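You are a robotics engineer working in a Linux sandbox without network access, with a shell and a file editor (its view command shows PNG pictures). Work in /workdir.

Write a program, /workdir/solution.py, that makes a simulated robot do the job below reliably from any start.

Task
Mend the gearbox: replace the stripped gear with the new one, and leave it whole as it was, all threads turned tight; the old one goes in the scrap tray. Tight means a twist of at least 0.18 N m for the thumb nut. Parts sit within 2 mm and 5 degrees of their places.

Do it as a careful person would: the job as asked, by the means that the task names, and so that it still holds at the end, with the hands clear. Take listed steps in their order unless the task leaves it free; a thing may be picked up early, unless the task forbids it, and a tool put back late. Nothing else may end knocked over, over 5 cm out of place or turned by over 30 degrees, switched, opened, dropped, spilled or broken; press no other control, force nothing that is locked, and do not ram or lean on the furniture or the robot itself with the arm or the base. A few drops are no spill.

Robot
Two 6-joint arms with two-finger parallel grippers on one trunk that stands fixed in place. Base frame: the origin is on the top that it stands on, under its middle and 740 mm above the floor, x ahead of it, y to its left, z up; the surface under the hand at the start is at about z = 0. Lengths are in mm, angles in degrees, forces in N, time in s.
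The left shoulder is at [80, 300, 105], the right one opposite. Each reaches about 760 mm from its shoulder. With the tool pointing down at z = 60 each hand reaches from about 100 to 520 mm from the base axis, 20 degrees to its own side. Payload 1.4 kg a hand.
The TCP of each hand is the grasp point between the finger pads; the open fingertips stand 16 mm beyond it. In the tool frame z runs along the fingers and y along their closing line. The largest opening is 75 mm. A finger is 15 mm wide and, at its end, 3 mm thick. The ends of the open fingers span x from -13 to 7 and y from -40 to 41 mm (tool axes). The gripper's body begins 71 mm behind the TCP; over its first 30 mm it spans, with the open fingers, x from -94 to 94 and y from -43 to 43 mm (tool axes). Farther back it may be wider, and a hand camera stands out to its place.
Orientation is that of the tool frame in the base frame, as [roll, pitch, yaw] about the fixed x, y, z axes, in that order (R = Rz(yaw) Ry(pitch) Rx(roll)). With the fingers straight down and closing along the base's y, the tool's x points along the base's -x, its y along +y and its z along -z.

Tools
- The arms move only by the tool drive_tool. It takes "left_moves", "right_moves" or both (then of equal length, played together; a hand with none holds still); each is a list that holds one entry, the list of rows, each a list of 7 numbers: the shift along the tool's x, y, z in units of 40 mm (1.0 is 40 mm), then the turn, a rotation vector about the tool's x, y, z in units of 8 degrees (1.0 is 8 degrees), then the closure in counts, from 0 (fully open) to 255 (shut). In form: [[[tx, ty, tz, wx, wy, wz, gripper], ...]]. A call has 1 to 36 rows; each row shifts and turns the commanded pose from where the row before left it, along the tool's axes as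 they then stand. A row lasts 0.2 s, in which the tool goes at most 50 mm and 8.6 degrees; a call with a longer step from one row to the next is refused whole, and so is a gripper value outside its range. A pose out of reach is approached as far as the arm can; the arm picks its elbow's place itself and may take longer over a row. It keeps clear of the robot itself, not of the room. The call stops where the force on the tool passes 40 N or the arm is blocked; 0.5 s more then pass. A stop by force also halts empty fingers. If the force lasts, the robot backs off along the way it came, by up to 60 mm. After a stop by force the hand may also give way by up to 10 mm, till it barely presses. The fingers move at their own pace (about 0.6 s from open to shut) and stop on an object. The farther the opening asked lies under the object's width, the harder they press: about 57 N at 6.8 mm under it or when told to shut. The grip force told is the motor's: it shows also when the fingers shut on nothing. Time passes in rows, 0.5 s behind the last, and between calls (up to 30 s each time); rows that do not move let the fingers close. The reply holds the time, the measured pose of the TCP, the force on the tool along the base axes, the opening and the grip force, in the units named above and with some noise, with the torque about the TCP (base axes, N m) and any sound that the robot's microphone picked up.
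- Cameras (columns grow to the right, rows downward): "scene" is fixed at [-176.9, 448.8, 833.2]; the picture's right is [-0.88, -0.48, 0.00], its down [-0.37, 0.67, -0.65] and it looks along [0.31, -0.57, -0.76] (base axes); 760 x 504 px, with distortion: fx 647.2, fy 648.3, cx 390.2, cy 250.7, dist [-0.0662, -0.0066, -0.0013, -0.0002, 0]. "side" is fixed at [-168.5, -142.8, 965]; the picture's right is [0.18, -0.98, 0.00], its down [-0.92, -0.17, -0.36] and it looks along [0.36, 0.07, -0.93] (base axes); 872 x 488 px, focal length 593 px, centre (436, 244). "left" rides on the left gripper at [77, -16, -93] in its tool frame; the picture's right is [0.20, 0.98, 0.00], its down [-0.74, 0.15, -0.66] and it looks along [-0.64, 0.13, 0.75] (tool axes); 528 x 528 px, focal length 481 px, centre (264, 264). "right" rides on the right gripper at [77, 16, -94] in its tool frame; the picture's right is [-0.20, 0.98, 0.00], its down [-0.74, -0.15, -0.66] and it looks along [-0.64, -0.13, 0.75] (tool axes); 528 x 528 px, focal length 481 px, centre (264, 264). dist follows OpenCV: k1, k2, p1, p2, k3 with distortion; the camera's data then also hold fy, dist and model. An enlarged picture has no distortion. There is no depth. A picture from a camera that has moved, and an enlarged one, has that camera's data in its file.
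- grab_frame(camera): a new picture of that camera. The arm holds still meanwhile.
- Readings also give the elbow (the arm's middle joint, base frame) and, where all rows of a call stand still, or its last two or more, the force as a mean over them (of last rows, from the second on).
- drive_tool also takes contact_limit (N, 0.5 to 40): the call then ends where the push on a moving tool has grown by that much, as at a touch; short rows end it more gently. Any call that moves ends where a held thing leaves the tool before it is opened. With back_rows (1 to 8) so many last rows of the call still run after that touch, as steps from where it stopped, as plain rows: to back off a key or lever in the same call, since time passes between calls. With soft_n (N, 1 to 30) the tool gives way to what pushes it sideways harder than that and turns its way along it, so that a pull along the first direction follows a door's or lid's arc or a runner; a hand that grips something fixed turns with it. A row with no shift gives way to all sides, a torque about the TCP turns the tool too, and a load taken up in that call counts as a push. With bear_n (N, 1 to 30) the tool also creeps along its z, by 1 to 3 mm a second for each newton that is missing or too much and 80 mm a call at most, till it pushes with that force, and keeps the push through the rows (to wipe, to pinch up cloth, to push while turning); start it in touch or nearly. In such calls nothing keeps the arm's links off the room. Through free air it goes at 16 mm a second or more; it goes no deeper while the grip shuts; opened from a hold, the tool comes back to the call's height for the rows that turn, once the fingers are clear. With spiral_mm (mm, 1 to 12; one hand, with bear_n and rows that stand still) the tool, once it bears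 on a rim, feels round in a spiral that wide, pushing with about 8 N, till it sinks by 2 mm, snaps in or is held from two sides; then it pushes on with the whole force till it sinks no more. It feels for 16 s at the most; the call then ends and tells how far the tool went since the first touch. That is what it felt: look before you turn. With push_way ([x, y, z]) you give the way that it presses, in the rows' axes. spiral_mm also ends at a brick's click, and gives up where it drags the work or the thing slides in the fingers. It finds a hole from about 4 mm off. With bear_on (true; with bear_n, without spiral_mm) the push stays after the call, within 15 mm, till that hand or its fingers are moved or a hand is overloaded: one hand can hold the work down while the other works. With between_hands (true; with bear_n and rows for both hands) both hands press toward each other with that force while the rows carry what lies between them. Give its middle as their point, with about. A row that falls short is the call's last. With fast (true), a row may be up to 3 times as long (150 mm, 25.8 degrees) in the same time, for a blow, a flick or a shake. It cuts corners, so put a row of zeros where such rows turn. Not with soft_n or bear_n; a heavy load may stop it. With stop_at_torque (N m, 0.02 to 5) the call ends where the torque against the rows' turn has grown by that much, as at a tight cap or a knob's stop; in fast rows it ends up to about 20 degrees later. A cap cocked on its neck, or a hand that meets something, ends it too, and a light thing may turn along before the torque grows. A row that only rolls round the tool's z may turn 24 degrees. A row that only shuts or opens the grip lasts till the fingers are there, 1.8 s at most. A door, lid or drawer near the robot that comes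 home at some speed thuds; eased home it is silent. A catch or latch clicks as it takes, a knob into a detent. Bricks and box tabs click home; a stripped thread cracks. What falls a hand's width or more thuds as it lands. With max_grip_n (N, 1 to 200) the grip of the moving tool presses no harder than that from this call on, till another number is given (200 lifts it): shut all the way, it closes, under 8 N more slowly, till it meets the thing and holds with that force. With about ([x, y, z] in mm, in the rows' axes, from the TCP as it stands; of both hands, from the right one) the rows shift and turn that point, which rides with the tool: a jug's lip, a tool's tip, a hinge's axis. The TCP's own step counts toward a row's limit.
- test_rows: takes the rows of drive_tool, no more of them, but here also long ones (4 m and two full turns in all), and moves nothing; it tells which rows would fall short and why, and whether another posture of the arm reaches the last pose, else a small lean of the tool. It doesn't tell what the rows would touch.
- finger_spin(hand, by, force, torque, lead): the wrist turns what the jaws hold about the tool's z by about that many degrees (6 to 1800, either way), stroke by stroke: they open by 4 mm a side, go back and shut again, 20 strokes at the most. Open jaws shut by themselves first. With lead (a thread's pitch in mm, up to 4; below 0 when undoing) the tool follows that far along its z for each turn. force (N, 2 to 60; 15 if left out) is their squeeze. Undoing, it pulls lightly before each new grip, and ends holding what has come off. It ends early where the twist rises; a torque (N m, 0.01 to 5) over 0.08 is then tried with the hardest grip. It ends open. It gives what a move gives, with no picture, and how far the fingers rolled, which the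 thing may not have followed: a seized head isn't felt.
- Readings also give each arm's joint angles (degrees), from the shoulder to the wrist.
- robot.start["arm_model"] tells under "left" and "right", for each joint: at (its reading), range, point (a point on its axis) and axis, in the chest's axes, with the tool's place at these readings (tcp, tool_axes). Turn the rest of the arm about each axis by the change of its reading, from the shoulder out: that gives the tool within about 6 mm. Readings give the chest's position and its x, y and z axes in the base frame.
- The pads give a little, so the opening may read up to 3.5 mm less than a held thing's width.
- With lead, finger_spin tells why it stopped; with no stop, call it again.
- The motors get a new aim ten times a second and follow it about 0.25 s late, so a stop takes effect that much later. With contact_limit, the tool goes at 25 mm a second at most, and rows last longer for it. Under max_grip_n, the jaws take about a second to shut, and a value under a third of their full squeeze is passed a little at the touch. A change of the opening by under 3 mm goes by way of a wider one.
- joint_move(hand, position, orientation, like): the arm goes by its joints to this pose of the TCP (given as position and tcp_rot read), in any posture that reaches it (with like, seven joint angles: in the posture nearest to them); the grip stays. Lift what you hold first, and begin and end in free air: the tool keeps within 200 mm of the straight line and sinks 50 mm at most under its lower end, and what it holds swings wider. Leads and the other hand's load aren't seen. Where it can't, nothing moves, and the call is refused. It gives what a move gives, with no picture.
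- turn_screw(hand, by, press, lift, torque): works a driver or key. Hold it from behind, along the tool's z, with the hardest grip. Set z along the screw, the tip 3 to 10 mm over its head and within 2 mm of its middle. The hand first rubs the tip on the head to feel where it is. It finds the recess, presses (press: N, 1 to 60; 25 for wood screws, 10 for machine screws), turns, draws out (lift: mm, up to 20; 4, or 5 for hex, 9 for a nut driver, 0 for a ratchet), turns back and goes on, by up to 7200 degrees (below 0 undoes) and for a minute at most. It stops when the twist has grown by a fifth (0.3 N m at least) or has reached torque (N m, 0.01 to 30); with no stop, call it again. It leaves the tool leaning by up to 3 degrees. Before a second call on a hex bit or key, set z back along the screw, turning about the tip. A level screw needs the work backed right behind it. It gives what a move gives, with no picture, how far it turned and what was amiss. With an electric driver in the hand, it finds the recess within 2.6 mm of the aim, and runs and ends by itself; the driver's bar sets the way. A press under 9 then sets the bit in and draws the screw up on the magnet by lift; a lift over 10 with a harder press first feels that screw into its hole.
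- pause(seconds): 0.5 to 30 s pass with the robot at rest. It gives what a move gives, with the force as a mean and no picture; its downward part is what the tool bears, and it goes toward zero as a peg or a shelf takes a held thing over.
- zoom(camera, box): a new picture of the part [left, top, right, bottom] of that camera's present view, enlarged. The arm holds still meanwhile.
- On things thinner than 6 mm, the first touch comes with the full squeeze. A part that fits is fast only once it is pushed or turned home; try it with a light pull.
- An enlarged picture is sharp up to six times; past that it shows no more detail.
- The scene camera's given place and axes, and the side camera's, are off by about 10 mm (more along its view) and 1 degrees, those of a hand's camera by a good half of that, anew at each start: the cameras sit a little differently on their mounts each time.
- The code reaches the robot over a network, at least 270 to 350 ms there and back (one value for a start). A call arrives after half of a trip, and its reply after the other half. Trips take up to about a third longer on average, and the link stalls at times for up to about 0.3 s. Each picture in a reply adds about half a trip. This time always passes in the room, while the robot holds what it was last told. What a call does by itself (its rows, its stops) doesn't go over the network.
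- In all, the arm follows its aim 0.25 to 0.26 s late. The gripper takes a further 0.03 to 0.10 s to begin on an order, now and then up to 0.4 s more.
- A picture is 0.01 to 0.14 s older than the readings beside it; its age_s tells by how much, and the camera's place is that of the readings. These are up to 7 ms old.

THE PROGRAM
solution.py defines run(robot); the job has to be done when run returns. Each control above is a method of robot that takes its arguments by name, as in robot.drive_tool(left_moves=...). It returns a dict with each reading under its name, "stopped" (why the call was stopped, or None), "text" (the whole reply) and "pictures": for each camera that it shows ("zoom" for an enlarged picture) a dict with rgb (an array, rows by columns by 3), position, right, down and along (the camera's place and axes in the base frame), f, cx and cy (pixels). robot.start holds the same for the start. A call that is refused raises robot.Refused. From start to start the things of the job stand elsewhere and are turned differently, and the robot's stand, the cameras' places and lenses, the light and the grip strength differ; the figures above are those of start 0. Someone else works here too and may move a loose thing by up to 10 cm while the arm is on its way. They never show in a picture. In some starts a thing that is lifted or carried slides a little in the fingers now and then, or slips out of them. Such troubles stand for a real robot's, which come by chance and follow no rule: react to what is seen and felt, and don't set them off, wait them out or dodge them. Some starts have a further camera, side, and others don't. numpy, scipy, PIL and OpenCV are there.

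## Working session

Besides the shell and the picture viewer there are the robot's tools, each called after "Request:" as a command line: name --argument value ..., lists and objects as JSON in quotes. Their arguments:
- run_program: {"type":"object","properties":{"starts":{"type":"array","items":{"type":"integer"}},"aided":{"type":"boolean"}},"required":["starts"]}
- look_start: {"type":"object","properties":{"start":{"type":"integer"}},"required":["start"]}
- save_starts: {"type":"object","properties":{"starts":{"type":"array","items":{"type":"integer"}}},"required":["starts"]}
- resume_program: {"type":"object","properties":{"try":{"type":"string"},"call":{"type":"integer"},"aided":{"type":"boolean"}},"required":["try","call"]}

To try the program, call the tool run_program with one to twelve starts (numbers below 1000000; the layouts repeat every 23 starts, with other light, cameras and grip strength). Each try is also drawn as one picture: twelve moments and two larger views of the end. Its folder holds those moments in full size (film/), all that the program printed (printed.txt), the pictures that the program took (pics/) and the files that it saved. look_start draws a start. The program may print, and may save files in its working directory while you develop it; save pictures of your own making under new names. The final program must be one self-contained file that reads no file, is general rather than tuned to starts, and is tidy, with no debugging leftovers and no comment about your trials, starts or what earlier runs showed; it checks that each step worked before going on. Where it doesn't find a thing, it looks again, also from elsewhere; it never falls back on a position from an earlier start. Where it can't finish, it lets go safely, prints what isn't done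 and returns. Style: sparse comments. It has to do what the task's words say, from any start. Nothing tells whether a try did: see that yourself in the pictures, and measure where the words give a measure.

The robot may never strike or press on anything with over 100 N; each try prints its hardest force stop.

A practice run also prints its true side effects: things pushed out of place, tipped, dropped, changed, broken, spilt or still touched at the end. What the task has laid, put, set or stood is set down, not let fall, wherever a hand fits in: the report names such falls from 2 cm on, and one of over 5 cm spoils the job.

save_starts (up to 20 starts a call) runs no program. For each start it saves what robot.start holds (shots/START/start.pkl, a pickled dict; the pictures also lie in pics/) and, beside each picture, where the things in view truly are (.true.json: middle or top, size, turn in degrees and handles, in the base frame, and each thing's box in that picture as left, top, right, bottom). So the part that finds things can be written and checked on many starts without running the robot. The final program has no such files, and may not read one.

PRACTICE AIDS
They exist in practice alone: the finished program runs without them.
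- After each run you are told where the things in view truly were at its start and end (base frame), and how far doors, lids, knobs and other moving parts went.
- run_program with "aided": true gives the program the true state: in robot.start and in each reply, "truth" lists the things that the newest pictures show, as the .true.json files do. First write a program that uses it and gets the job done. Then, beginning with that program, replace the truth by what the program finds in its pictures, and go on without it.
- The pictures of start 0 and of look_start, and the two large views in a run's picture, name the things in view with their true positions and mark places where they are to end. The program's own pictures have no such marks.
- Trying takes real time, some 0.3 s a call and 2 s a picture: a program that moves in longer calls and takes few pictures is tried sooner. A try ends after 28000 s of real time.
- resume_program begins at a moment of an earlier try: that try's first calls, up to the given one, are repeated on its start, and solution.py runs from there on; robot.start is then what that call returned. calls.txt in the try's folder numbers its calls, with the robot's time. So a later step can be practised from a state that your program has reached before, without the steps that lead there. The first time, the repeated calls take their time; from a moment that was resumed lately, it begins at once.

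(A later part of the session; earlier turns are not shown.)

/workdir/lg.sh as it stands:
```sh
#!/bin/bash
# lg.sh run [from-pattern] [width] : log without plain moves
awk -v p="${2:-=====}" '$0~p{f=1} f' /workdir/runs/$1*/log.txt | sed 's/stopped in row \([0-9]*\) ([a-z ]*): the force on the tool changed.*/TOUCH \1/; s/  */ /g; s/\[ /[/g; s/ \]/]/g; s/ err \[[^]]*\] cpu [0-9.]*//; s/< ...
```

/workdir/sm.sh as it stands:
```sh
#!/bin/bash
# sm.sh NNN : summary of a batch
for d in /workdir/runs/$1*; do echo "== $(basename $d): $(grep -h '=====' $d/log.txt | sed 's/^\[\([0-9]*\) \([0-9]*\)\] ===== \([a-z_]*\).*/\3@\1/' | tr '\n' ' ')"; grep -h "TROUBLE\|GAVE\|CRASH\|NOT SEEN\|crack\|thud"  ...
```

Request:
run_program --starts '[1,3,22]'

```text
start 1: the program ran to its end; ended at 660 s after 473 calls; force stops 0; side effects: none; picture: runs/019_start1/film.png
truly, at the start (base frame, mm): wrist gearbox middle [311.0, -164.0, 46.0], turned -91.0 degrees; steel pinion middle [312.0, -129.0, 56.0], turned -76.0 degrees; output gear middle [311.0, -210.0, 56.0], turned -82.0 degrees; new gear middle [133.0, -152.0, 10.0], turned -124.0 degrees; clear cover middle [311.0, -164.0, 76.0], turned -91.0 degrees; thumb nut middle [311.0, -164.0, 93.0], turned -91.0 degrees; stripped gear middle [311.0, -164.0, 56.0], turned -91.0 degrees; scrap tray top [210.0, 180.0, 4.0], turned -90.0 degrees; lid middle [525.0, 240.0, 153.0], turned -80.0 degrees; penetrating oil can middle [525.0, 240.0, 81.0], turned -80.0 degrees; spacer sleeve middle [260.0, 290.0, 15.0], turned -80.0 degrees; leaflet middle [478.0, -80.0, 133.0], turned -86.0 degrees; scrap tray middle [210.0, 180.0, 15.0], turned -90.0 degrees; parts bin middle [525.0, -510.0, 63.0], turned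 -90.0 degrees
truly, at the end (base frame, mm): wrist gearbox middle [311.0, -165.0, 46.0], turned -91.0 degrees; steel pinion middle [312.0, -129.0, 56.0], turned -75.0 degrees; output gear middle [311.0, -210.0, 56.0], turned -82.0 degrees; new gear middle [312.0, -165.0, 56.0], turned 45.0 degrees; clear cover middle [263.0, -431.0, 8.0], turned 114.0 degrees; thumb nut middle [198.0, -103.0, 9.0], turned -116.0 degrees; stripped gear middle [215.0, 181.0, 14.0], turned 149.0 degrees; scrap tray top [210.0, 180.0, 4.0], turned -90.0 degrees; spacer sleeve middle [260.0, 290.0, 15.0], turned -80.0 degrees; scrap tray middle [210.0, 180.0, 15.0], turned -90.0 degrees; parts bin middle [525.0, -510.0, 63.0], turned -90.0 degrees; lid middle [525.0, 240.0, 153.0], turned -80.0 degrees; penetrating oil can middle [525.0, 240.0, 81.0], turned -80.0 degrees; leaflet middle [478.0, -80.0, 133.0], turned -86.0 degrees
GAVE UP the new gear is not on the shaft

start 3: the program ran to its end; ended at 1319 s after 1080 calls; force stops 0; side effects: none; picture: runs/019_start3/film.png
truly, at the start (base frame, mm): wrist gearbox middle [157.0, 97.0, 46.0], turned -60.0 degrees; steel pinion middle [139.0, 128.0, 56.0], turned -45.0 degrees; output gear middle [180.0, 58.0, 56.0], turned -51.0 degrees; new gear middle [82.0, -162.0, 10.0], turned 87.0 degrees; clear cover middle [157.0, 97.0, 76.0], turned -60.0 degrees; thumb nut middle [157.0, 97.0, 93.0], turned -60.0 degrees; stripped gear middle [157.0, 97.0, 56.0], turned -60.0 degrees; scrap tray top [210.0, 380.0, 4.0], turned -90.0 degrees; parts bin middle [525.0, -310.0, 63.0], turned -90.0 degrees; scrap tray middle [210.0, 380.0, 15.0], turned -90.0 degrees; spacer sleeve middle [260.0, 490.0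, 15.0], turned -80.0 degrees; lid middle [525.0, 440.0, 153.0], turned -80.0 degrees; penetrating oil can middle [525.0, 440.0, 81.0], turned -80.0 degrees; leaflet middle [414.0, 38.0, 133.0], turned -89.0 degrees
truly, at the end (base frame, mm): wrist gearbox middle [159.0, 97.0, 46.0], turned -61.0 degrees; steel pinion middle [142.0, 128.0, 56.0], turned -46.0 degrees; output gear middle [181.0, 57.0, 56.0], turned -52.0 degrees; new gear middle [159.0, 97.0, 56.0], turned 72.0 degrees; clear cover middle [140.0, -96.0, 8.0], turned -29.0 degrees; thumb nut middle [358.0, 451.0, 9.0], turned 26.0 degrees; stripped gear middle [208.0, 382.0, 14.0], turned 129.0 degrees; scrap tray top [210.0, 380.0, 4.0], turned -90.0 degrees; scrap tray middle [210.0, 380.0, 15.0], turned -90.0 degrees; spacer sleeve middle [260.0, 490.0, 15.0], turned -80.0 degrees; lid middle [525.0, 440.0, 153.0], turned -80.0 degrees; penetrating oil can middle [525.0, 440.0, 81.0], turned -80.0 degrees; parts bin middle [525.0, -310.0, 63.0], turned -90.0 degrees; knurled nut middle [245.0, -758.0, 7.0], turned -90.0 degrees; knurled nut middle [245.0, -814.0, 7.0], turned -90.0 degrees; parts bin middle [525.0, -690.0, 63.0], turned -87.0 degrees
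GAVE UP the cover could not be fetched

start 22: the program ran to its end; ended at 515 s after 470 calls; force stops 0; side effects: none; picture: runs/019_start22/film.png
truly, at the start (base frame, mm): wrist gearbox middle [144.0, -101.0, 46.0], turned -119.0 degrees; steel pinion middle [161.0, -70.0, 56.0], turned -104.0 degrees; output gear middle [122.0, -141.0, 56.0], turned -110.0 degrees; new gear middle [-24.0, -279.0, 10.0], turned 173.0 degrees; clear cover middle [144.0, -101.0, 76.0], turned -119.0 degrees; thumb nut middle [144.0, -101.0, 93.0], turned -119.0 degrees; stripped gear middle [144.0, -101.0, 56.0], turned -119.0 degrees; scrap tray top [160.0, 130.0, 4.0], turned -90.0 degrees; lid middle [475.0, 190.0, 153.0], turned -80.0 degrees; penetrating oil can middle [475.0, 190.0, 81.0], turned -80.0 degrees; leaflet middle [438.0, -215.0, 133.0], turned -83.0 degrees; spacer sleeve middle [210.0, 240.0, 15.0], turned -80.0 degrees; scrap tray middle [160.0, 130.0, 15.0], turned -90.0 degrees; parts bin middle [475.0, -560.0, 63.0], turned -90.0 degrees; parts bin middle [475.0, 680.0, 63.0], turned -93.0 degrees
truly, at the end (base frame, mm): wrist gearbox middle [144.0, -101.0, 46.0], turned -119.0 degrees; steel pinion middle [161.0, -70.0, 56.0], turned -104.0 degrees; output gear middle [122.0, -141.0, 56.0], turned -110.0 degrees; new gear middle [-24.0, -279.0, 10.0], turned 173.0 degrees; clear cover middle [213.0, -568.0, 8.0], turned 120.0 degrees; thumb nut middle [229.0, -202.0, 9.0], turned -154.0 degrees; stripped gear middle [160.0, 129.0, 14.0], turned 129.0 degrees; scrap tray top [160.0, 130.0, 4.0], turned -90.0 degrees; spacer sleeve middle [210.0, 240.0, 15.0], turned -80.0 degrees; scrap tray middle [160.0, 130.0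, 15.0], turned -90.0 degrees; lid middle [475.0, 190.0, 153.0], turned -80.0 degrees; penetrating oil can middle [475.0, 190.0, 81.0], turned -80.0 degrees; parts bin middle [475.0, 680.0, 63.0], turned -93.0 degrees
GAVE UP the right arm was stopped: out of reach
```

```bash
cd /workdir; ./sm.sh 019
```

```text
== 019_start1: survey@0 remove_nut@10 remove_cover@166 scrap_old_gear@186 fit_new_gear@226 
[32 55] TROUBLE Slipped the thumb nut is not on the stud nut_height<unscrew<remove_nut
[63 107] TROUBLE Slipped the thumb nut is not on the stud nut_height<unscrew<remove_nut
[94 159] TROUBLE Slipped the thumb nut is not on the stud nut_height<unscrew<remove_nut
[124 210] TROUBLE Slipped the thumb nut is not on the stud nut_height<unscrew<remove_nut
[238 363] TROUBLE Moved the new gear was not where it had been pick_up<fetch<fit<fit_new_gear
[262 394] TROUBLE Slipped the new gear is not on the shaft is_seated<fit<fit_new_gear
[303 445] TROUBLE Slipped the new gear is not on the shaft is_seated<fit<fit_new_gear
[345 498] TROUBLE Slipped the new gear is not on the shaft is_seated<fit<fit_new_gear
   W71.1 W79.9 W79.0 
== 019_start22: survey@0 remove_nut@10 remove_cover@158 scrap_old_gear@179 fit_new_gear@219 
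[32 55] TROUBLE Slipped the thumb nut is not on the stud nut_height<unscrew<remove_nut
[61 106] TROUBLE Slipped the thumb nut is not on the stud nut_height<unscrew<remove_nut
[90 158] TROUBLE Slipped the thumb nut is not on the stud nut_height<unscrew<remove_nut
[120 210] TROUBLE Slipped the thumb nut is not on the stud nut_height<unscrew<remove_nut
[222 350] TROUBLE OutOfReach the right hand finds no way there approach<go<gaze<find<fetch<fit
[226 353] look r new gear NOT SEEN 0.37
[230 357] look r new gear NOT SEEN 0.41
[234 360] look r new gear NOT SEEN 0.23
   
== 019_start3: survey@0 remove_nut@10 remove_cover@157 scrap_old_gear@179 fit_new_gear@209 fit_cover@263 
[31 58] TROUBLE Slipped the thumb nut is not on the stud nut_height<unscrew<remove_nut
[59 108] TROUBLE Slipped the thumb nut is not on the stud nut_height<unscrew<remove_nut
[90 161] TROUBLE Slipped the thumb nut is not on the stud nut_height<unscrew<remove_nut
[118 210] TROUBLE Slipped the thumb nut is not on the stud nut_height<unscrew<remove_nut
[223 362] TROUBLE Moved the new gear was not where it had been pick_up<fetch<fit<fit_new_gear
[231 375] TROUBLE Moved the new gear was not where it had been pick_up<fetch<fit<fit_new_gear
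[271 423] TROUBLE Moved the cover was not where it had been pick_up<fetch<fit<fit_cover
[379 544] TROUBLE Trouble the cover could not be fetched fetch<fit<fit_cover
   
```

```bash
cd /workdir && ./lg.sh 019_start1 "^.24 " 170 | head -16;  ./lg.sh 019_start1 "^.257 " 170 | head -12; echo; ./lg.sh 019_start3 "^.264 " 170 | grep -v "settle"| head -34
```

```text
[24 34] r settle<straddle_nut 1 p [311.5 -165.8 101.6] F [0.3 -0.5 0.] Tz -0.01 w 47.9 0.0
[24 34] settled [-0. -0.2 0.1 -0.3 -0. -0.1]
[25 36] r shut<straddle_nut<unscrew<remove_nut 2 p [312.1 -165.1 101.7] F [-1.4 -0.5 -0.6] Tz -0.02 w 30.8 53.3
[26 38] r turn_nut<unscrew<remove_nut<attempt 8 fast=True p [313. -160.3 102.3] F [-0.2 -0.6 1.3] Tz -0.08 w 30.7 53.0
[27 42] r regrip<unscrew<remove_nut<attempt 10 fast=True p [311.8 -165.4 100.3] F [-2. 1.7 0.8] Tz -0.01 w 30.8 53.1
[28 44] r turn_nut<unscrew<remove_nut<attempt 8 fast=True p [313.4 -161.2 101.6] F [3.5 3.8 1.8] Tz -0.04 w 30.8 53.0
[29 49] r regrip<unscrew<remove_nut<attempt 10 fast=True p [311.3 -165.1 101.7] F [-1.1 -0.1 0.7] Tz -0.03 w 30.7 53.8
[30 51] r turn_nut<unscrew<remove_nut<attempt 8 fast=True p [313.5 -161. 102.7] F [3.5 -0.6 1.3] Tz -0.08 w 30.3 53.5
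[31 55] r regrip<unscrew<remove_nut<attempt 10 fast=True p [311.6 -165.6 101.9] F [-1.7 0.5 -1.3] Tz 0.05 w 30.3 53.5
[32 55] grip thumb nut [-0.7 -0.2 -18.6 0.8 0.5 0.]
[32 55] look r gearbox [312.4 -164.3 0.7 0.4 -0.1 -90.4] 0.83 sits [-0.4 -0.3 84.7 0. 0.7 55.8]
[32 55] not there thumb nut [313. -164.4 85. 0.7 -0. -90.4] 0.76
[32 55] seat thumb nut None 0.76
[32 55] TROUBLE Slipped the thumb nut is not on the stud nut_height<unscrew<remove_nut<attempt
[33 58] r open<back_off<attempt 1 p [310.8 -166.2 102.4] F [-0.2 0.1 -0.5] Tz 0.02 w 40.3 0.1
[34 59] r rise<back_off<attempt 3 p [310.5 -166.3 127.8] F [0. 0.4 0.] Tz 0.05 w 40.3 0.1
[257 385] grip new gear [-0. -0.2 -26.5 0.9 -0.2 -23.9]
[257 385] look r gearbox [312. -165.3 0.1 0. -0. -90.7] 0.83 sits [0.2 -0.5 95.3 0.2 0. -157.]
[258 390] r feel<lower<slide_on 18 contact_limit=4.5 p [313.1 -161.4 70.7] F [-1.1 0. -0.2] Tz 0.01 w 16.6 41.2 TOUCH 18
[259 390] grip new gear [-0.1 -0.2 -26.2 0.5 -0.2 -23.8]
[259 390] look r gearbox [312.4 -165.6 -0. 0. 0.1 -90.8] 0.79 sits [-0.4 -0.3 45.8 0.8 -0.1 -156.9]
[260 393] r open<slide_on<fit<fit_new_gear 1 p [313.3 -161. 70.7] F [-0.5 -0.8 -0.7] Tz 0.0 w 31.8 0.1
[261 394] r slide_on<fit<fit_new_gear 4 p [311.9 -163.3 117.2] F [0.4 0.6 -0.3] Tz -0.01 w 31.8 0.0
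[262 394] look r gearbox [312.2 -165.5 0. 0.3 -0.2 -90.8] 0.88
[262 394] not there new gear [312.3 -165.5 45.6 0.2 -0.1 -90.5] 0.87
[262 394] seat new gear None 0.87
[262 394] TROUBLE Slipped the new gear is not on the shaft is_seated<fit<fit_new_gear<attempt
[263 396] r open<back_off<attempt 1 p [312. -162.9 117.9] F [-0.3 0.6 0.] Tz 0.0 w 42.3 0.1

[264 413] r open<pick_up<fetch<fit 1 p [213.9 -434.2 176.7] F [-0.6 -0.1 0.7] Tz -0.05 w 46.0 0.0
[264 413] ranked l 1 [0.2] [-40. -15. 105. 78. 90. -0.] cpu 0.0
[267 419] l approach<park<go 22 p [216.9 430.8 179.3] F [0.3 -0.3 -0.1] Tz 0.02 w 32.2 0.1
[267 419] ranked r 7 [3. 4.9 5.9 7.2] [48. -6. 126. 61. 89. 104.] cpu 0.0
[270 423] r approach<go<pick_up 11 p [188.5 -90.1 57.7] F [-0.4 -0.9 0.8] Tz -0.01 w 46.0 0.1
[271 423] look r cover [212.2 -94.4 -0.3 0.1 0.2 178.] 0.87
[271 423] TROUBLE Moved the cover was not where it had been pick_up<fetch<fit<fit_cover<attempt
[271 423] ranked r 8 [2.2 3. 4.9 5.9] [44. -5. 126. 60. 89. 113.] cpu 0.0
[274 426] r approach<go<pick_up 2 p [210.8 -94.9 55.6] F [0.3 -0.6 -0.9] Tz -0.01 w 46.0 0.0
[275 426] look r cover [211.8 -93.3 -0.2 -0.1 0.2 178.9] 0.87
[277 428] look r cover [211.2 -92.7 -0.3 -0.1 0.2 179.4] 0.87
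[281 434] r shut<pick_up<fetch<fit 2 p [209.9 -93.5 20.9] F [-0.3 0.3 1.3] Tz 0.02 w 24.5 49.3
[282 435] r rise<pick_up<fetch 2 p [210.2 -93.2 38.6] F [0.2 0.9 -1.] Tz 0.0 w 24.5 49.0
[283 435] grip cover [-0.4 -0.2 -21.8 -0.3 0.2 -111.6]
[283 435] spots (1.6, 130.0, -90.0) (1.8, 190.0, -90.0) (1.9, 170.0, -100.0)
[283 435] ranked r 25 [4. 4.1 4.1 4.4] [70. -0. 119. 63. 89. -10.] cpu 0.0
[286 441] r approach<go<bring_over 19 p [138.1 -100.2 66.6] F [0. 0.4 -0.1] Tz 0.01 w 24.4 49.4
[287 442] r set_down<lay_aside<fetch 2 p [139.8 -102.1 44.1] F [-0.7 -0.6 -0.3] Tz 0.0 w 24.4 49.4
[288 445] r feel<set_down<lay_aside 11 contact_limit=4.0 p [138.1 -101.5 23.2] F [-0.3 -0.8 -0.1] Tz 0.0 w 24.4 49.3 TOUCH 9
[289 446] r open<set_down<lay_aside<fetch 1 p [138.1 -101.6 23.3] F [-0.7 0.1 0.5] Tz 0.01 w 42.5 0.0
[290 448] r rise<set_down<lay_aside 3 p [138.5 -101.5 56.7] F [0.7 0.5 -0.4] Tz 0.01 w 42.5 0.0
[291 448] look r cover [139.4 -100.9 1. 0.3 -0.4 -29.5] 0.88
[292 450] r open<pick_up<fetch<fit 1 p [138.6 -101.1 57.1] F [0. 0.1 -0.5] Tz 0.02 w 46.0 0.0
[292 450] ranked r 45 [0.4 0.5 0.9 1.2] [64. -1. 121. 61. 89. 21.] cpu 0.0
[295 453] r approach<go<pick_up 5 p [138.2 -101.8 58.5] F [0.1 0.8 0.] Tz 0.0 w 46.0 0.1
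[296 453] look r cover [141.1 -101. 0.4 0.1 -0.1 -28.6] 0.86
[298 454] look r cover [141.2 -100.9 0.3 -0. -0.2 -28.3] 0.87
[300 458] r shut<pick_up<fetch<fit 2 p [140.3 -100.7 22.7] F [-0.6 1.3 3.8] Tz 0.03 w 24.3 48.8
[301 460] r rise<pick_up<fetch 2 p [141.8 -100.4 41.8] F [0.5 -0.2 -1.9] Tz -0.01 w 24.3 48.8
[302 460] grip cover [0. -0.2 -21.7 -0.5 -0.1 -72.]
[302 460] spots (1.6, 130.0, -90.0) (1.8, 190.0, -90.0) (1.9, 170.0, -100.0)
[302 460] ranked r 26 [4. 4.1 4.5 4.5] [63. -1. 119. 63. 89. 24.] cpu 0.0
[305 462] r approach<go<bring_over 1 p [139. -98.8 66.] F [0.2 0.8 -1.9] Tz 0.01 w 24.3 49.0
[306 463] r set_down<lay_aside<fetch 2 p [138.8 -99.7 46.5] F [-0.2 0.1 0.1] Tz 0.0 w 24.3 49.2
```

```bash
cd /workdir && ./lg.sh 019_start22 "^.219 " 170 | grep -v "settle\|not there"| head -70 | cut -c1-150; tail -12 runs/019_start22/log.txt | cut -c1-200
```

```text
[219 347] look r stripped gear [169.1 131.5 5.7 0.3 -0.5 129.1] 0.82
[219 347] ===== fit_new_gear call 219 real 406
[221 347] hints new gear [-24. -281.] [-23. -292.] [-24. -281.] [-23. -292.] [-23. -292.] [-24. -281.]
[222 350] r open<gaze<find<fetch 1 p [164.8 121.4 68.1] F [0.5 0.7 -0.2] Tz -0.02 w 74.5 0.1
[222 350] ranked r 32 [6.1 6.2 6.9 7.1] [152. -7. 134. 74. 85. 9.] cpu 0.0
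[222 350] TROUBLE OutOfReach the right hand finds no way there approach<go<gaze<find<fetch<fit
[222 350] ranked r 127 [1.2 1.2 1.2 1.2] [57. -11. 111. 81. 84. 94.] cpu 0.1
[225 353] r approach<go<gaze 9 p [130.8 -78.9 143.5] F [1.2 1.4 -0.2] Tz 0.02 w 74.5 0.1
[226 353] look r new gear NOT SEEN 0.37
[226 353] ranked r 122 [1.3 1.4 1.6 1.8] [71. -13. 113. 83. 84. 68.] cpu 0.1
[229 357] r approach<go<gaze 6 p [65. -109.5 144.7] F [1.3 -1.5 -0.3] Tz 0.03 w 74.5 0.0
[230 357] look r new gear NOT SEEN 0.41
[230 357] ranked r 126 [0.9 1. 1. 1.2] [50. 1. 101. 84. 86. 28.] cpu 0.1
[233 360] r approach<go<gaze 3 p [173.1 -117.5 144.6] F [-0.6 -1. -1.] Tz 0.0 w 74.5 0.0
[234 360] look r new gear NOT SEEN 0.23
[234 360] ranked r 1 [1.2] [-40. -15. 105. 78. 90. -0.] cpu 0.0
[237 365] r approach<park<go 10 p [217.3 -430. 175.9] F [0.6 0.5 0.3] Tz 0.02 w 74.5 0.0
[237 365] ranked l 110 [0.7 1.1 1.2 1.4] [62. 9. 92. 81. 70. 82.] cpu 0.1
[240 370] l approach<go<gaze 15 p [114.6 -7. 160.4] F [-1.5 0.8 -1.1] Tz 0.03 w 74.9 0.1
[241 370] look l new gear NOT SEEN 0.53
[241 370] ranked l 106 [0.6 0.7 0.7 0.8] [68. 11. 86. 83. 95. -92.] cpu 0.1
[244 377] l approach<go<gaze 23 p [233.6 21.2 156.5] F [0.3 -0.8 -1.] Tz 0.03 w 74.9 0.1
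[245 377] look l new gear NOT SEEN 0.3
[247 377] hints new gear [-24. -281.] [-23. -292.] [-24. -281.] [-24. -281.] [-23. -292.] [-23. -292.]
[247 377] ranked l 1 [2.3] [-40. -15. 105. 78. 90. 0.] cpu 0.0
[250 385] l approach<park<go 25 p [218.9 429.8 176.9] F [0.4 0.8 1.2] Tz -0.02 w 74.9 0.0
[250 385] ranked r 57 [5.8 7.2 8.3 8.6] [57. -30. 133. 83. 87. 15.] cpu 0.0
[250 385] TROUBLE OutOfReach the right hand finds no way there approach<go<gaze<find<fetch<fit
[250 385] ranked r 112 [1.4 1.4 1.5 1.5] [49. 1. 115. 83. 99. -32.] cpu 0.1
[253 390] r approach<go<gaze 16 p [201.5 -212. 104.4] F [0.8 -1.1 -0.6] Tz 0.01 w 74.5 0.0
[254 390] look r new gear NOT SEEN 0.23
[254 390] ranked r 122 [1.9 1.9 2. 2.] [119. -14. 114. 84. 93. -64.] cpu 0.1
[257 395] r approach<go<gaze 14 p [22. -126.1 142.9] F [-0.1 -0.3 -1.] Tz 0.0 w 74.5 0.1
[258 395] look r new gear NOT SEEN 0.25
[258 395] ranked r 110 [1.2 1.2 1.4 1.6] [58. 1. 107. 69. 113. 75.] cpu 0.1
[259 395] no: short: row 4, 5, 6, 7, 8, 9, 10, 11, 12, 13, 14, 15, 16, 17, 18, 19, 20, 21, 22, 23, 24, 25 (row 4: the arm would meet the robot
[261 403] r approach<go<gaze 27 p [226.3 -78. 110.5] F [0.5 1.3 0.3] Tz -0.02 w 74.5 0.0
[262 403] look r new gear NOT SEEN 0.39
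[262 403] ranked r 1 [1.2] [-40. -15. 105. 78. 90. -0.] cpu 0.0
[265 408] r approach<park<go 13 p [215.9 -430.8 175.8] F [0.9 -1. 0.8] Tz -0.02 w 74.5 0.0
[265 408] ranked l 109 [2.3 2.9 3.1 3.1] [84. -18. 120. 63. 69. -53.] cpu 0.1
[268 414] l approach<go<gaze 23 p [59.9 74.4 123.2] F [0.6 0.7 -1.3] Tz -0.02 w 74.9 0.1
[269 414] look l new gear NOT SEEN 0.22
[271 414] hints new gear [-24. -281.] [-23. -292.] [-24. -281.] [-24. -281.] [-23. -292.] [-23. -292.]
[271 414] ranked l 81 [0.5 0.5 1. 1.] [50. 13. 85. 72. 88. -10.] cpu 0.0
[274 420] l approach<go<gaze 11 p [276.4 50.8 143.6] F [-1.1 1. -1.2] Tz 0.0 w 74.9 0.0
[275 420] look l new gear NOT SEEN 0.22
[275 420] ranked l 1 [2.3] [-40. -15. 105. 78. 90. 0.] cpu 0.0
[278 425] l approach<park<go 13 p [215. 431.2 174.7] F [0.5 -0.1 -0.6] Tz -0.02 w 74.9 0.0
[278 425] ranked r 71 [3.2 3.9 4.1 4.2] [96. -15. 130. 84. 77. 32.] cpu 0.0
[281 429] r approach<go<gaze 14 p [-8.2 -215.5 105.1] F [0.7 0. -1.1] Tz 0.01 w 74.5 0.0
[282 429] look r new gear [-16. -279.4 2.9 0.1 0.3 16.] 0.92
[283 431] r open<pick_up<fetch<fit 1 p [-8.5 -215.9 105.] F [0. -0.1 -0.8] Tz -0.01 w 37.5 0.0
[283 431] ranked r 78 [7.5 8.4 8.9 9.6] [152. -36. 143. 74. 89. 20.] cpu 0.1
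[284 431] no: short: row 4, 5, 6, 7, 8, 9, 10, 11 (row 4: the arm would meet the robot's body; short by 5.0 mm and 4.0 degrees; no clear postu
[285 431] no: short: row 4, 5, 6, 7, 8, 9, 10 (row 4: the arm would meet the robot's body; short by 11.0 mm and 8.0 degrees; no clear posture 
[286 431] no: short: row 5, 6, 7, 8, 9, 10, 11, 12 (row 5: the arm would meet the robot's body; short by 8.0 mm and 8.0 degrees; no clear post
[287 431] no: short: row 3, 4, 5, 6, 7, 8, 9 (row 3: the arm would meet the robot's body; short by 5.0 mm and 3.0 degrees; no clear posture re
[288 431] no: short: row 5, 6, 7, 8, 9, 10 (row 5: the arm would meet the robot's body; short by 10.0 mm and 7.0 degrees; no clear posture rea
[289 431] no: short: row 6, 7, 8, 9, 10, 11 (row 6: the arm would meet the robot's body; short by 8.0 mm and 8.0 degrees; another posture of t
[290 431] no: short: row 6, 7, 8, 9, 10, 11 (row 6: the arm would meet the robot's body; short by 8.0 mm and 8.0 degrees; another posture of t
[291 431] no: short: row 5, 6, 7, 8, 9, 10, 11 (row 5: the arm would meet the robot's body; short by 4.0 mm and 3.0 degrees; no clear posture 
[292 431] no: short: row 8, 9, 12, 14, 16, 17, 18, 19, 20, 21 (row 8: joint 4 at its end (1 is at the shoulder); short by 21.0 mm and 0.0 degr
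[293 431] no: short: row 7, 8, 9, 10, 11, 12, 13, 14 (row 7: the arm would meet the robot's body; short by 7.0 mm and 8.0 degrees; another pos
[294 431] no: short: row 7, 8, 9 (row 7: the arm would meet the robot's body; short by 7.0 mm and 8.0 degrees; no clear posture reaches the la
[295 431] no: short: row 4, 5, 6, 7, 8 (row 4: the arm would meet the robot's body; short by 13.0 mm and 8.0 degrees; no clear posture reaches
[296 431] no: short: row 3, 4, 5, 6, 7, 8 (row 3: the arm would meet the robot's body; short by 11.0 mm and 6.0 degrees; no clear posture reac
[297 431] no: short: row 6, 7, 8 (row 6: the arm would meet the robot's body; short by 3.0 mm and 3.0 degrees; another posture of the arm reac
[298 431] no: short: row 6, 7, 8 (row 6: the arm would meet the robot's body; short by 3.0 mm and 3.0 degrees; another posture of the arm reac
[299 431] no: short: row 6, 7, 8 (row 6: the arm would meet the robot's body; short by 9.0 mm and 8.0 degrees; another posture of the arm reac
[464 512]    r approach<go<pick_up 1 p [ -12.3 -276.1   69.6] F [0.3 0.2 0.8] Tz 0.01 w 37.8 0.0 right hand out of reach, approached as far as the arm can: row 1 (row 1: the arm would meet the robot's
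[464 512] TROUBLE Trouble the right arm was stopped: out of reach drive<follow<approach<go<pick_up<fetch
[464 512] TROUBLE Trouble the right arm was stopped: out of reach attempt<run<<module><_run_code<_run_module_as_main
[464 512] GAVE UP the right arm was stopped: out of reach
[465 513]    r open<back_off<let_go<run 1 p [ -12.3 -276.1   69.6] F [ 0.5  0.8 -0.8] Tz 0.01 w 47.7 0.1
[465 513] ranked r 1 [1.2] [-40. -15. 105.  78.  90.  -0.] cpu 0.0
[466 513]    no: short: row 3, 4, 5, 6, 7, 8, 9, 10, 11, 12, 13, 14, 15, 16, 17, 18, 19, 20, 21, 22, 23, 24, 25, 26, 27 (row 3: the arm would mee
[467 513]    no: short: row 1 (row 1: the arm would meet the robot's body; short by 3.0 mm and 1.0 degrees; another posture of the arm reaches th
[468 513]    no: short: row 3, 4, 5, 6, 7, 8, 9, 10, 11, 12, 13, 14, 15, 16, 17, 18, 19, 20, 21, 22, 23, 24, 25, 26, 27 (row 3: the arm would mee
[469 513]    no: short: row 1, 2, 3, 4, 15, 16, 17, 18, 19, 20, 21, 22, 24, 26 (row 1: the arm would meet the robot's body; short by 10.0 mm and 
[470 513]    no: short: row 1, 2, 3, 4, 9, 10, 16, 17, 18, 19, 20, 21, 22, 23, 24, 25, 26, 27, 28, 30 (row 1: the arm would meet the robot's body
[470 513] TROUBLE OutOfReach the right hand finds no way there approach<park<let_go<run<<module><_run_code
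```

```bash
cd /workdir && ./lg.sh 019_start22 "^.283 " 230 | grep -v "settled\|not there\|no: short"| head -24 | cut -c1-230; head -c 2500 runs/013_start22/printed.txt; grep -n "def run" -A32 runs/013_start22/solution.py | tail -34 | cut -c1-170
```

```text
[283 431] r open<pick_up<fetch<fit 1 p [-8.5 -215.9 105.] F [0. -0.1 -0.8] Tz -0.01 w 37.5 0.0
[283 431] ranked r 78 [7.5 8.4 8.9 9.6] [152. -36. 143. 74. 89. 20.] cpu 0.1
[355 431] TROUBLE OutOfReach the right hand finds no way there approach<go<pick_up<fetch<fit<fit_new_gear
[356 454] l open<pick_up<fetch<fit 1 p [214.4 431.1 174.7] F [-0.2 -0.2 -0.6] Tz -0.01 w 38.2 0.1
[356 454] ranked r 1 [1.2] [-40. -15. 105. 78. 90. -0.] cpu 0.0
[359 458] r approach<park<go 14 p [214.3 -431.9 174.8] F [-1.3 -0.5 -0.8] Tz -0.03 w 37.5 0.1
[359 458] ranked l 0 [] cpu 0.0
[359 458] TROUBLE OutOfReach the left hand finds no way there approach<go<pick_up<fetch<fit<fit_new_gear
[360 460] l open<back_off<attempt 1 p [214.4 431. 174.6] F [0.5 -0.1 0.3] Tz 0.03 w 47.8 0.0
[361 461] r open<back_off<attempt 1 p [214. -432.3 174.8] F [0. 0.6 -0.6] Tz 0.02 w 47.6 0.0
[362 462] r open<pick_up<fetch<fit 1 p [214. -432.3 174.8] F [-0.7 -1. 1.3] Tz 0.0 w 37.3 0.0
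[362 462] ranked r 78 [7.5 8.4 8.9 9.6] [152. -36. 143. 74. 89. 20.] cpu 0.1
[381 474] r approach<go<pick_up 23 p [-12.2 -275.1 69.9] F [0.2 0. -0.5] Tz 0.03 w 37.3 0.1 right hand out of reach, approached as far as the arm can: row 23 (row 23: the arm would meet the robot's body; short by 6.0 mm an
[381 474] TROUBLE Trouble the right arm was stopped: out of reach drive<follow<approach<go<pick_up<fetch
[382 475] l open<back_off<attempt 1 p [214.5 430.9 174.6] F [0. -0.1 -0.3] Tz 0.0 w 58.0 0.1
[383 476] r open<back_off<attempt 1 p [-12.1 -275.6 69.8] F [0.6 0.1 0.3] Tz 0.01 w 47.6 0.0
[384 477] r open<pick_up<fetch<fit 1 p [-12.1 -275.6 69.8] F [0.3 -0.9 0.] Tz -0.02 w 37.6 0.1
[384 477] ranked r 78 [7.5 8.4 8.9 9.6] [152. -36. 143. 74. 89. 20.] cpu 0.1
[402 484] r approach<go<pick_up 1 p [-12.1 -276.6 69.9] F [-1. 0. 1.1] Tz -0.03 w 37.6 0.0 right hand out of reach, approached as far as the arm can: row 1 (row 1: the arm would meet the robot's body; short by 5.0 mm and 
[402 484] TROUBLE Trouble the right arm was stopped: out of reach drive<follow<approach<go<pick_up<fetch
[403 485] l open<back_off<attempt 1 p [214.5 430.9 174.5] F [-0.4 -0.6 0.2] Tz 0.02 w 68.0 0.0
[404 486] r open<back_off<attempt 1 p [-12.2 -276.4 69.6] F [-0.5 -0.2 0.1] Tz -0.01 w 47.4 0.0
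[405 487] r open<pick_up<fetch<fit 1 p [-12.2 -276.3 69.6] F [0.4 0.3 0.7] Tz 0.01 w 37.5 0.1
[405 487] ranked r 78 [7.5 8.4 8.9 9.6] [152. -36. 143. 74. 89. 20.] cpu 0.1
444:def run(robot):
445-    st=robot.start;c=Chain(st['arm_model']['right'],1);out=open('o.txt','w');data=[]
446-    T0=frame(Rotation.from_euler('xyz',st['right_tcp_rot'],degrees=True).as_matrix(),st['right_position']);q0=c.joints(T0)
447-    def rows(P,g): return [[*map(float,twist(inv(a)@b)/[40,40,40,8,8,8]),g] for a,b in zip(P,P[1:])]
448-    qa=np.array([20,-5,105,80,90,0.]);T1=c.pose(qa)
449-    robot.drive_tool(right_moves=[rows([T0]+[c.pose(q0+(qa-q0)*k/8) for k in range(1,9)],0)])
450-    why=set()
451-    def march(P,g):
452-        P=[p for p in P if c.room(c.joints(p))>2][:33]
453-        if not P: return None,'.'
454-        q=c.joints(P[0]);t=robot.test_rows(right_moves=[rows([T1,c.pose((2*qa+q)/3),c.pose((qa+2*q)/3)]+P,g)])['text']
455-        m=re.search(r'\(row (\d+): ([^;]*)',t)
456-        if not m: data.append((P,len(P),g,''));return P[-1],'+'
457-        k=int(m[1])-3;why.add(m[2]);data.append((P,k,g,m[2]))
458-        return (P[k-1],' ') if k>0 else (None,'x')
459-    for g in(0,130):
460-        robot.drive_tool(right_moves=[[[0,0,0,0,0,0,g]]])
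461-        print('opening',g,file=out)
462-        for az,zs in((40,(26,50,75,100,130) if g else (26,)),(150,(26,50) if g else ())):
463-          for z in zs:
464-            o=[]
465-            for q5 in range(-112,113,16):
466-                P=[flat(60,-300,az)@flat(r,0,-q5,z)@DOWN@shift(44) for r in range(250,85,-5)]
467-                p,f=march(P,g);o.append('   '+f if p is None else f"{norm((p@shift(-44))[:2,3]-(60,-300)):3.0f}{f}")
468-            print('base',az,'%3d'%z,*o,file=out)
469-        for z in((26,50,75,100,130) if g else (26,)):
470-            o=[]
471-            for yaw in range(-20,200,15):
472-                p,f=march([flat(0,0,-60)@flat(r,0,60+yaw,z)@DOWN for r in range(200,35,-5)],g);o.append('   '+f if p is None else f"{norm(p[:2,3]):3.0f}{f}")
473-            print('mast','%3d'%z,*o,file=out)
474-        for z in((26,50,75,100,130) if g else (26,)):
475-            o=[]
476-            for yaw in range(-40,180,15):
```

```bash
cd /workdir && python3 - <<'EOF'
import cv2,glob,numpy as np
fs=sorted(glob.glob('/workdir/runs/019_start22/o*_gear.jpg'))[1:3];print(fs)
print(sorted(glob.glob('/workdir/runs/019_start22/film/*'))[-3:])
h=cv2.imread('/workdir/runs/019_start3/heights.png');h=cv2.applyColorMap(cv2.resize(h,(800,500),interpolation=0),cv2.COLORMAP_JET)
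cv2.imwrite('/workdir/v/a.png',np.hstack([cv2.resize(cv2.imread(f),(500,500),interpolation=cv2.INTER_AREA) for f in fs[:2]]+[h[:,0:600]]))
EOF
```

```text
['/workdir/runs/019_start22/o282_gear.jpg']
['/workdir/runs/019_start22/film/09_348s.png', '/workdir/runs/019_start22/film/10_437s.png', '/workdir/runs/019_start22/film/11_515s.png']
```

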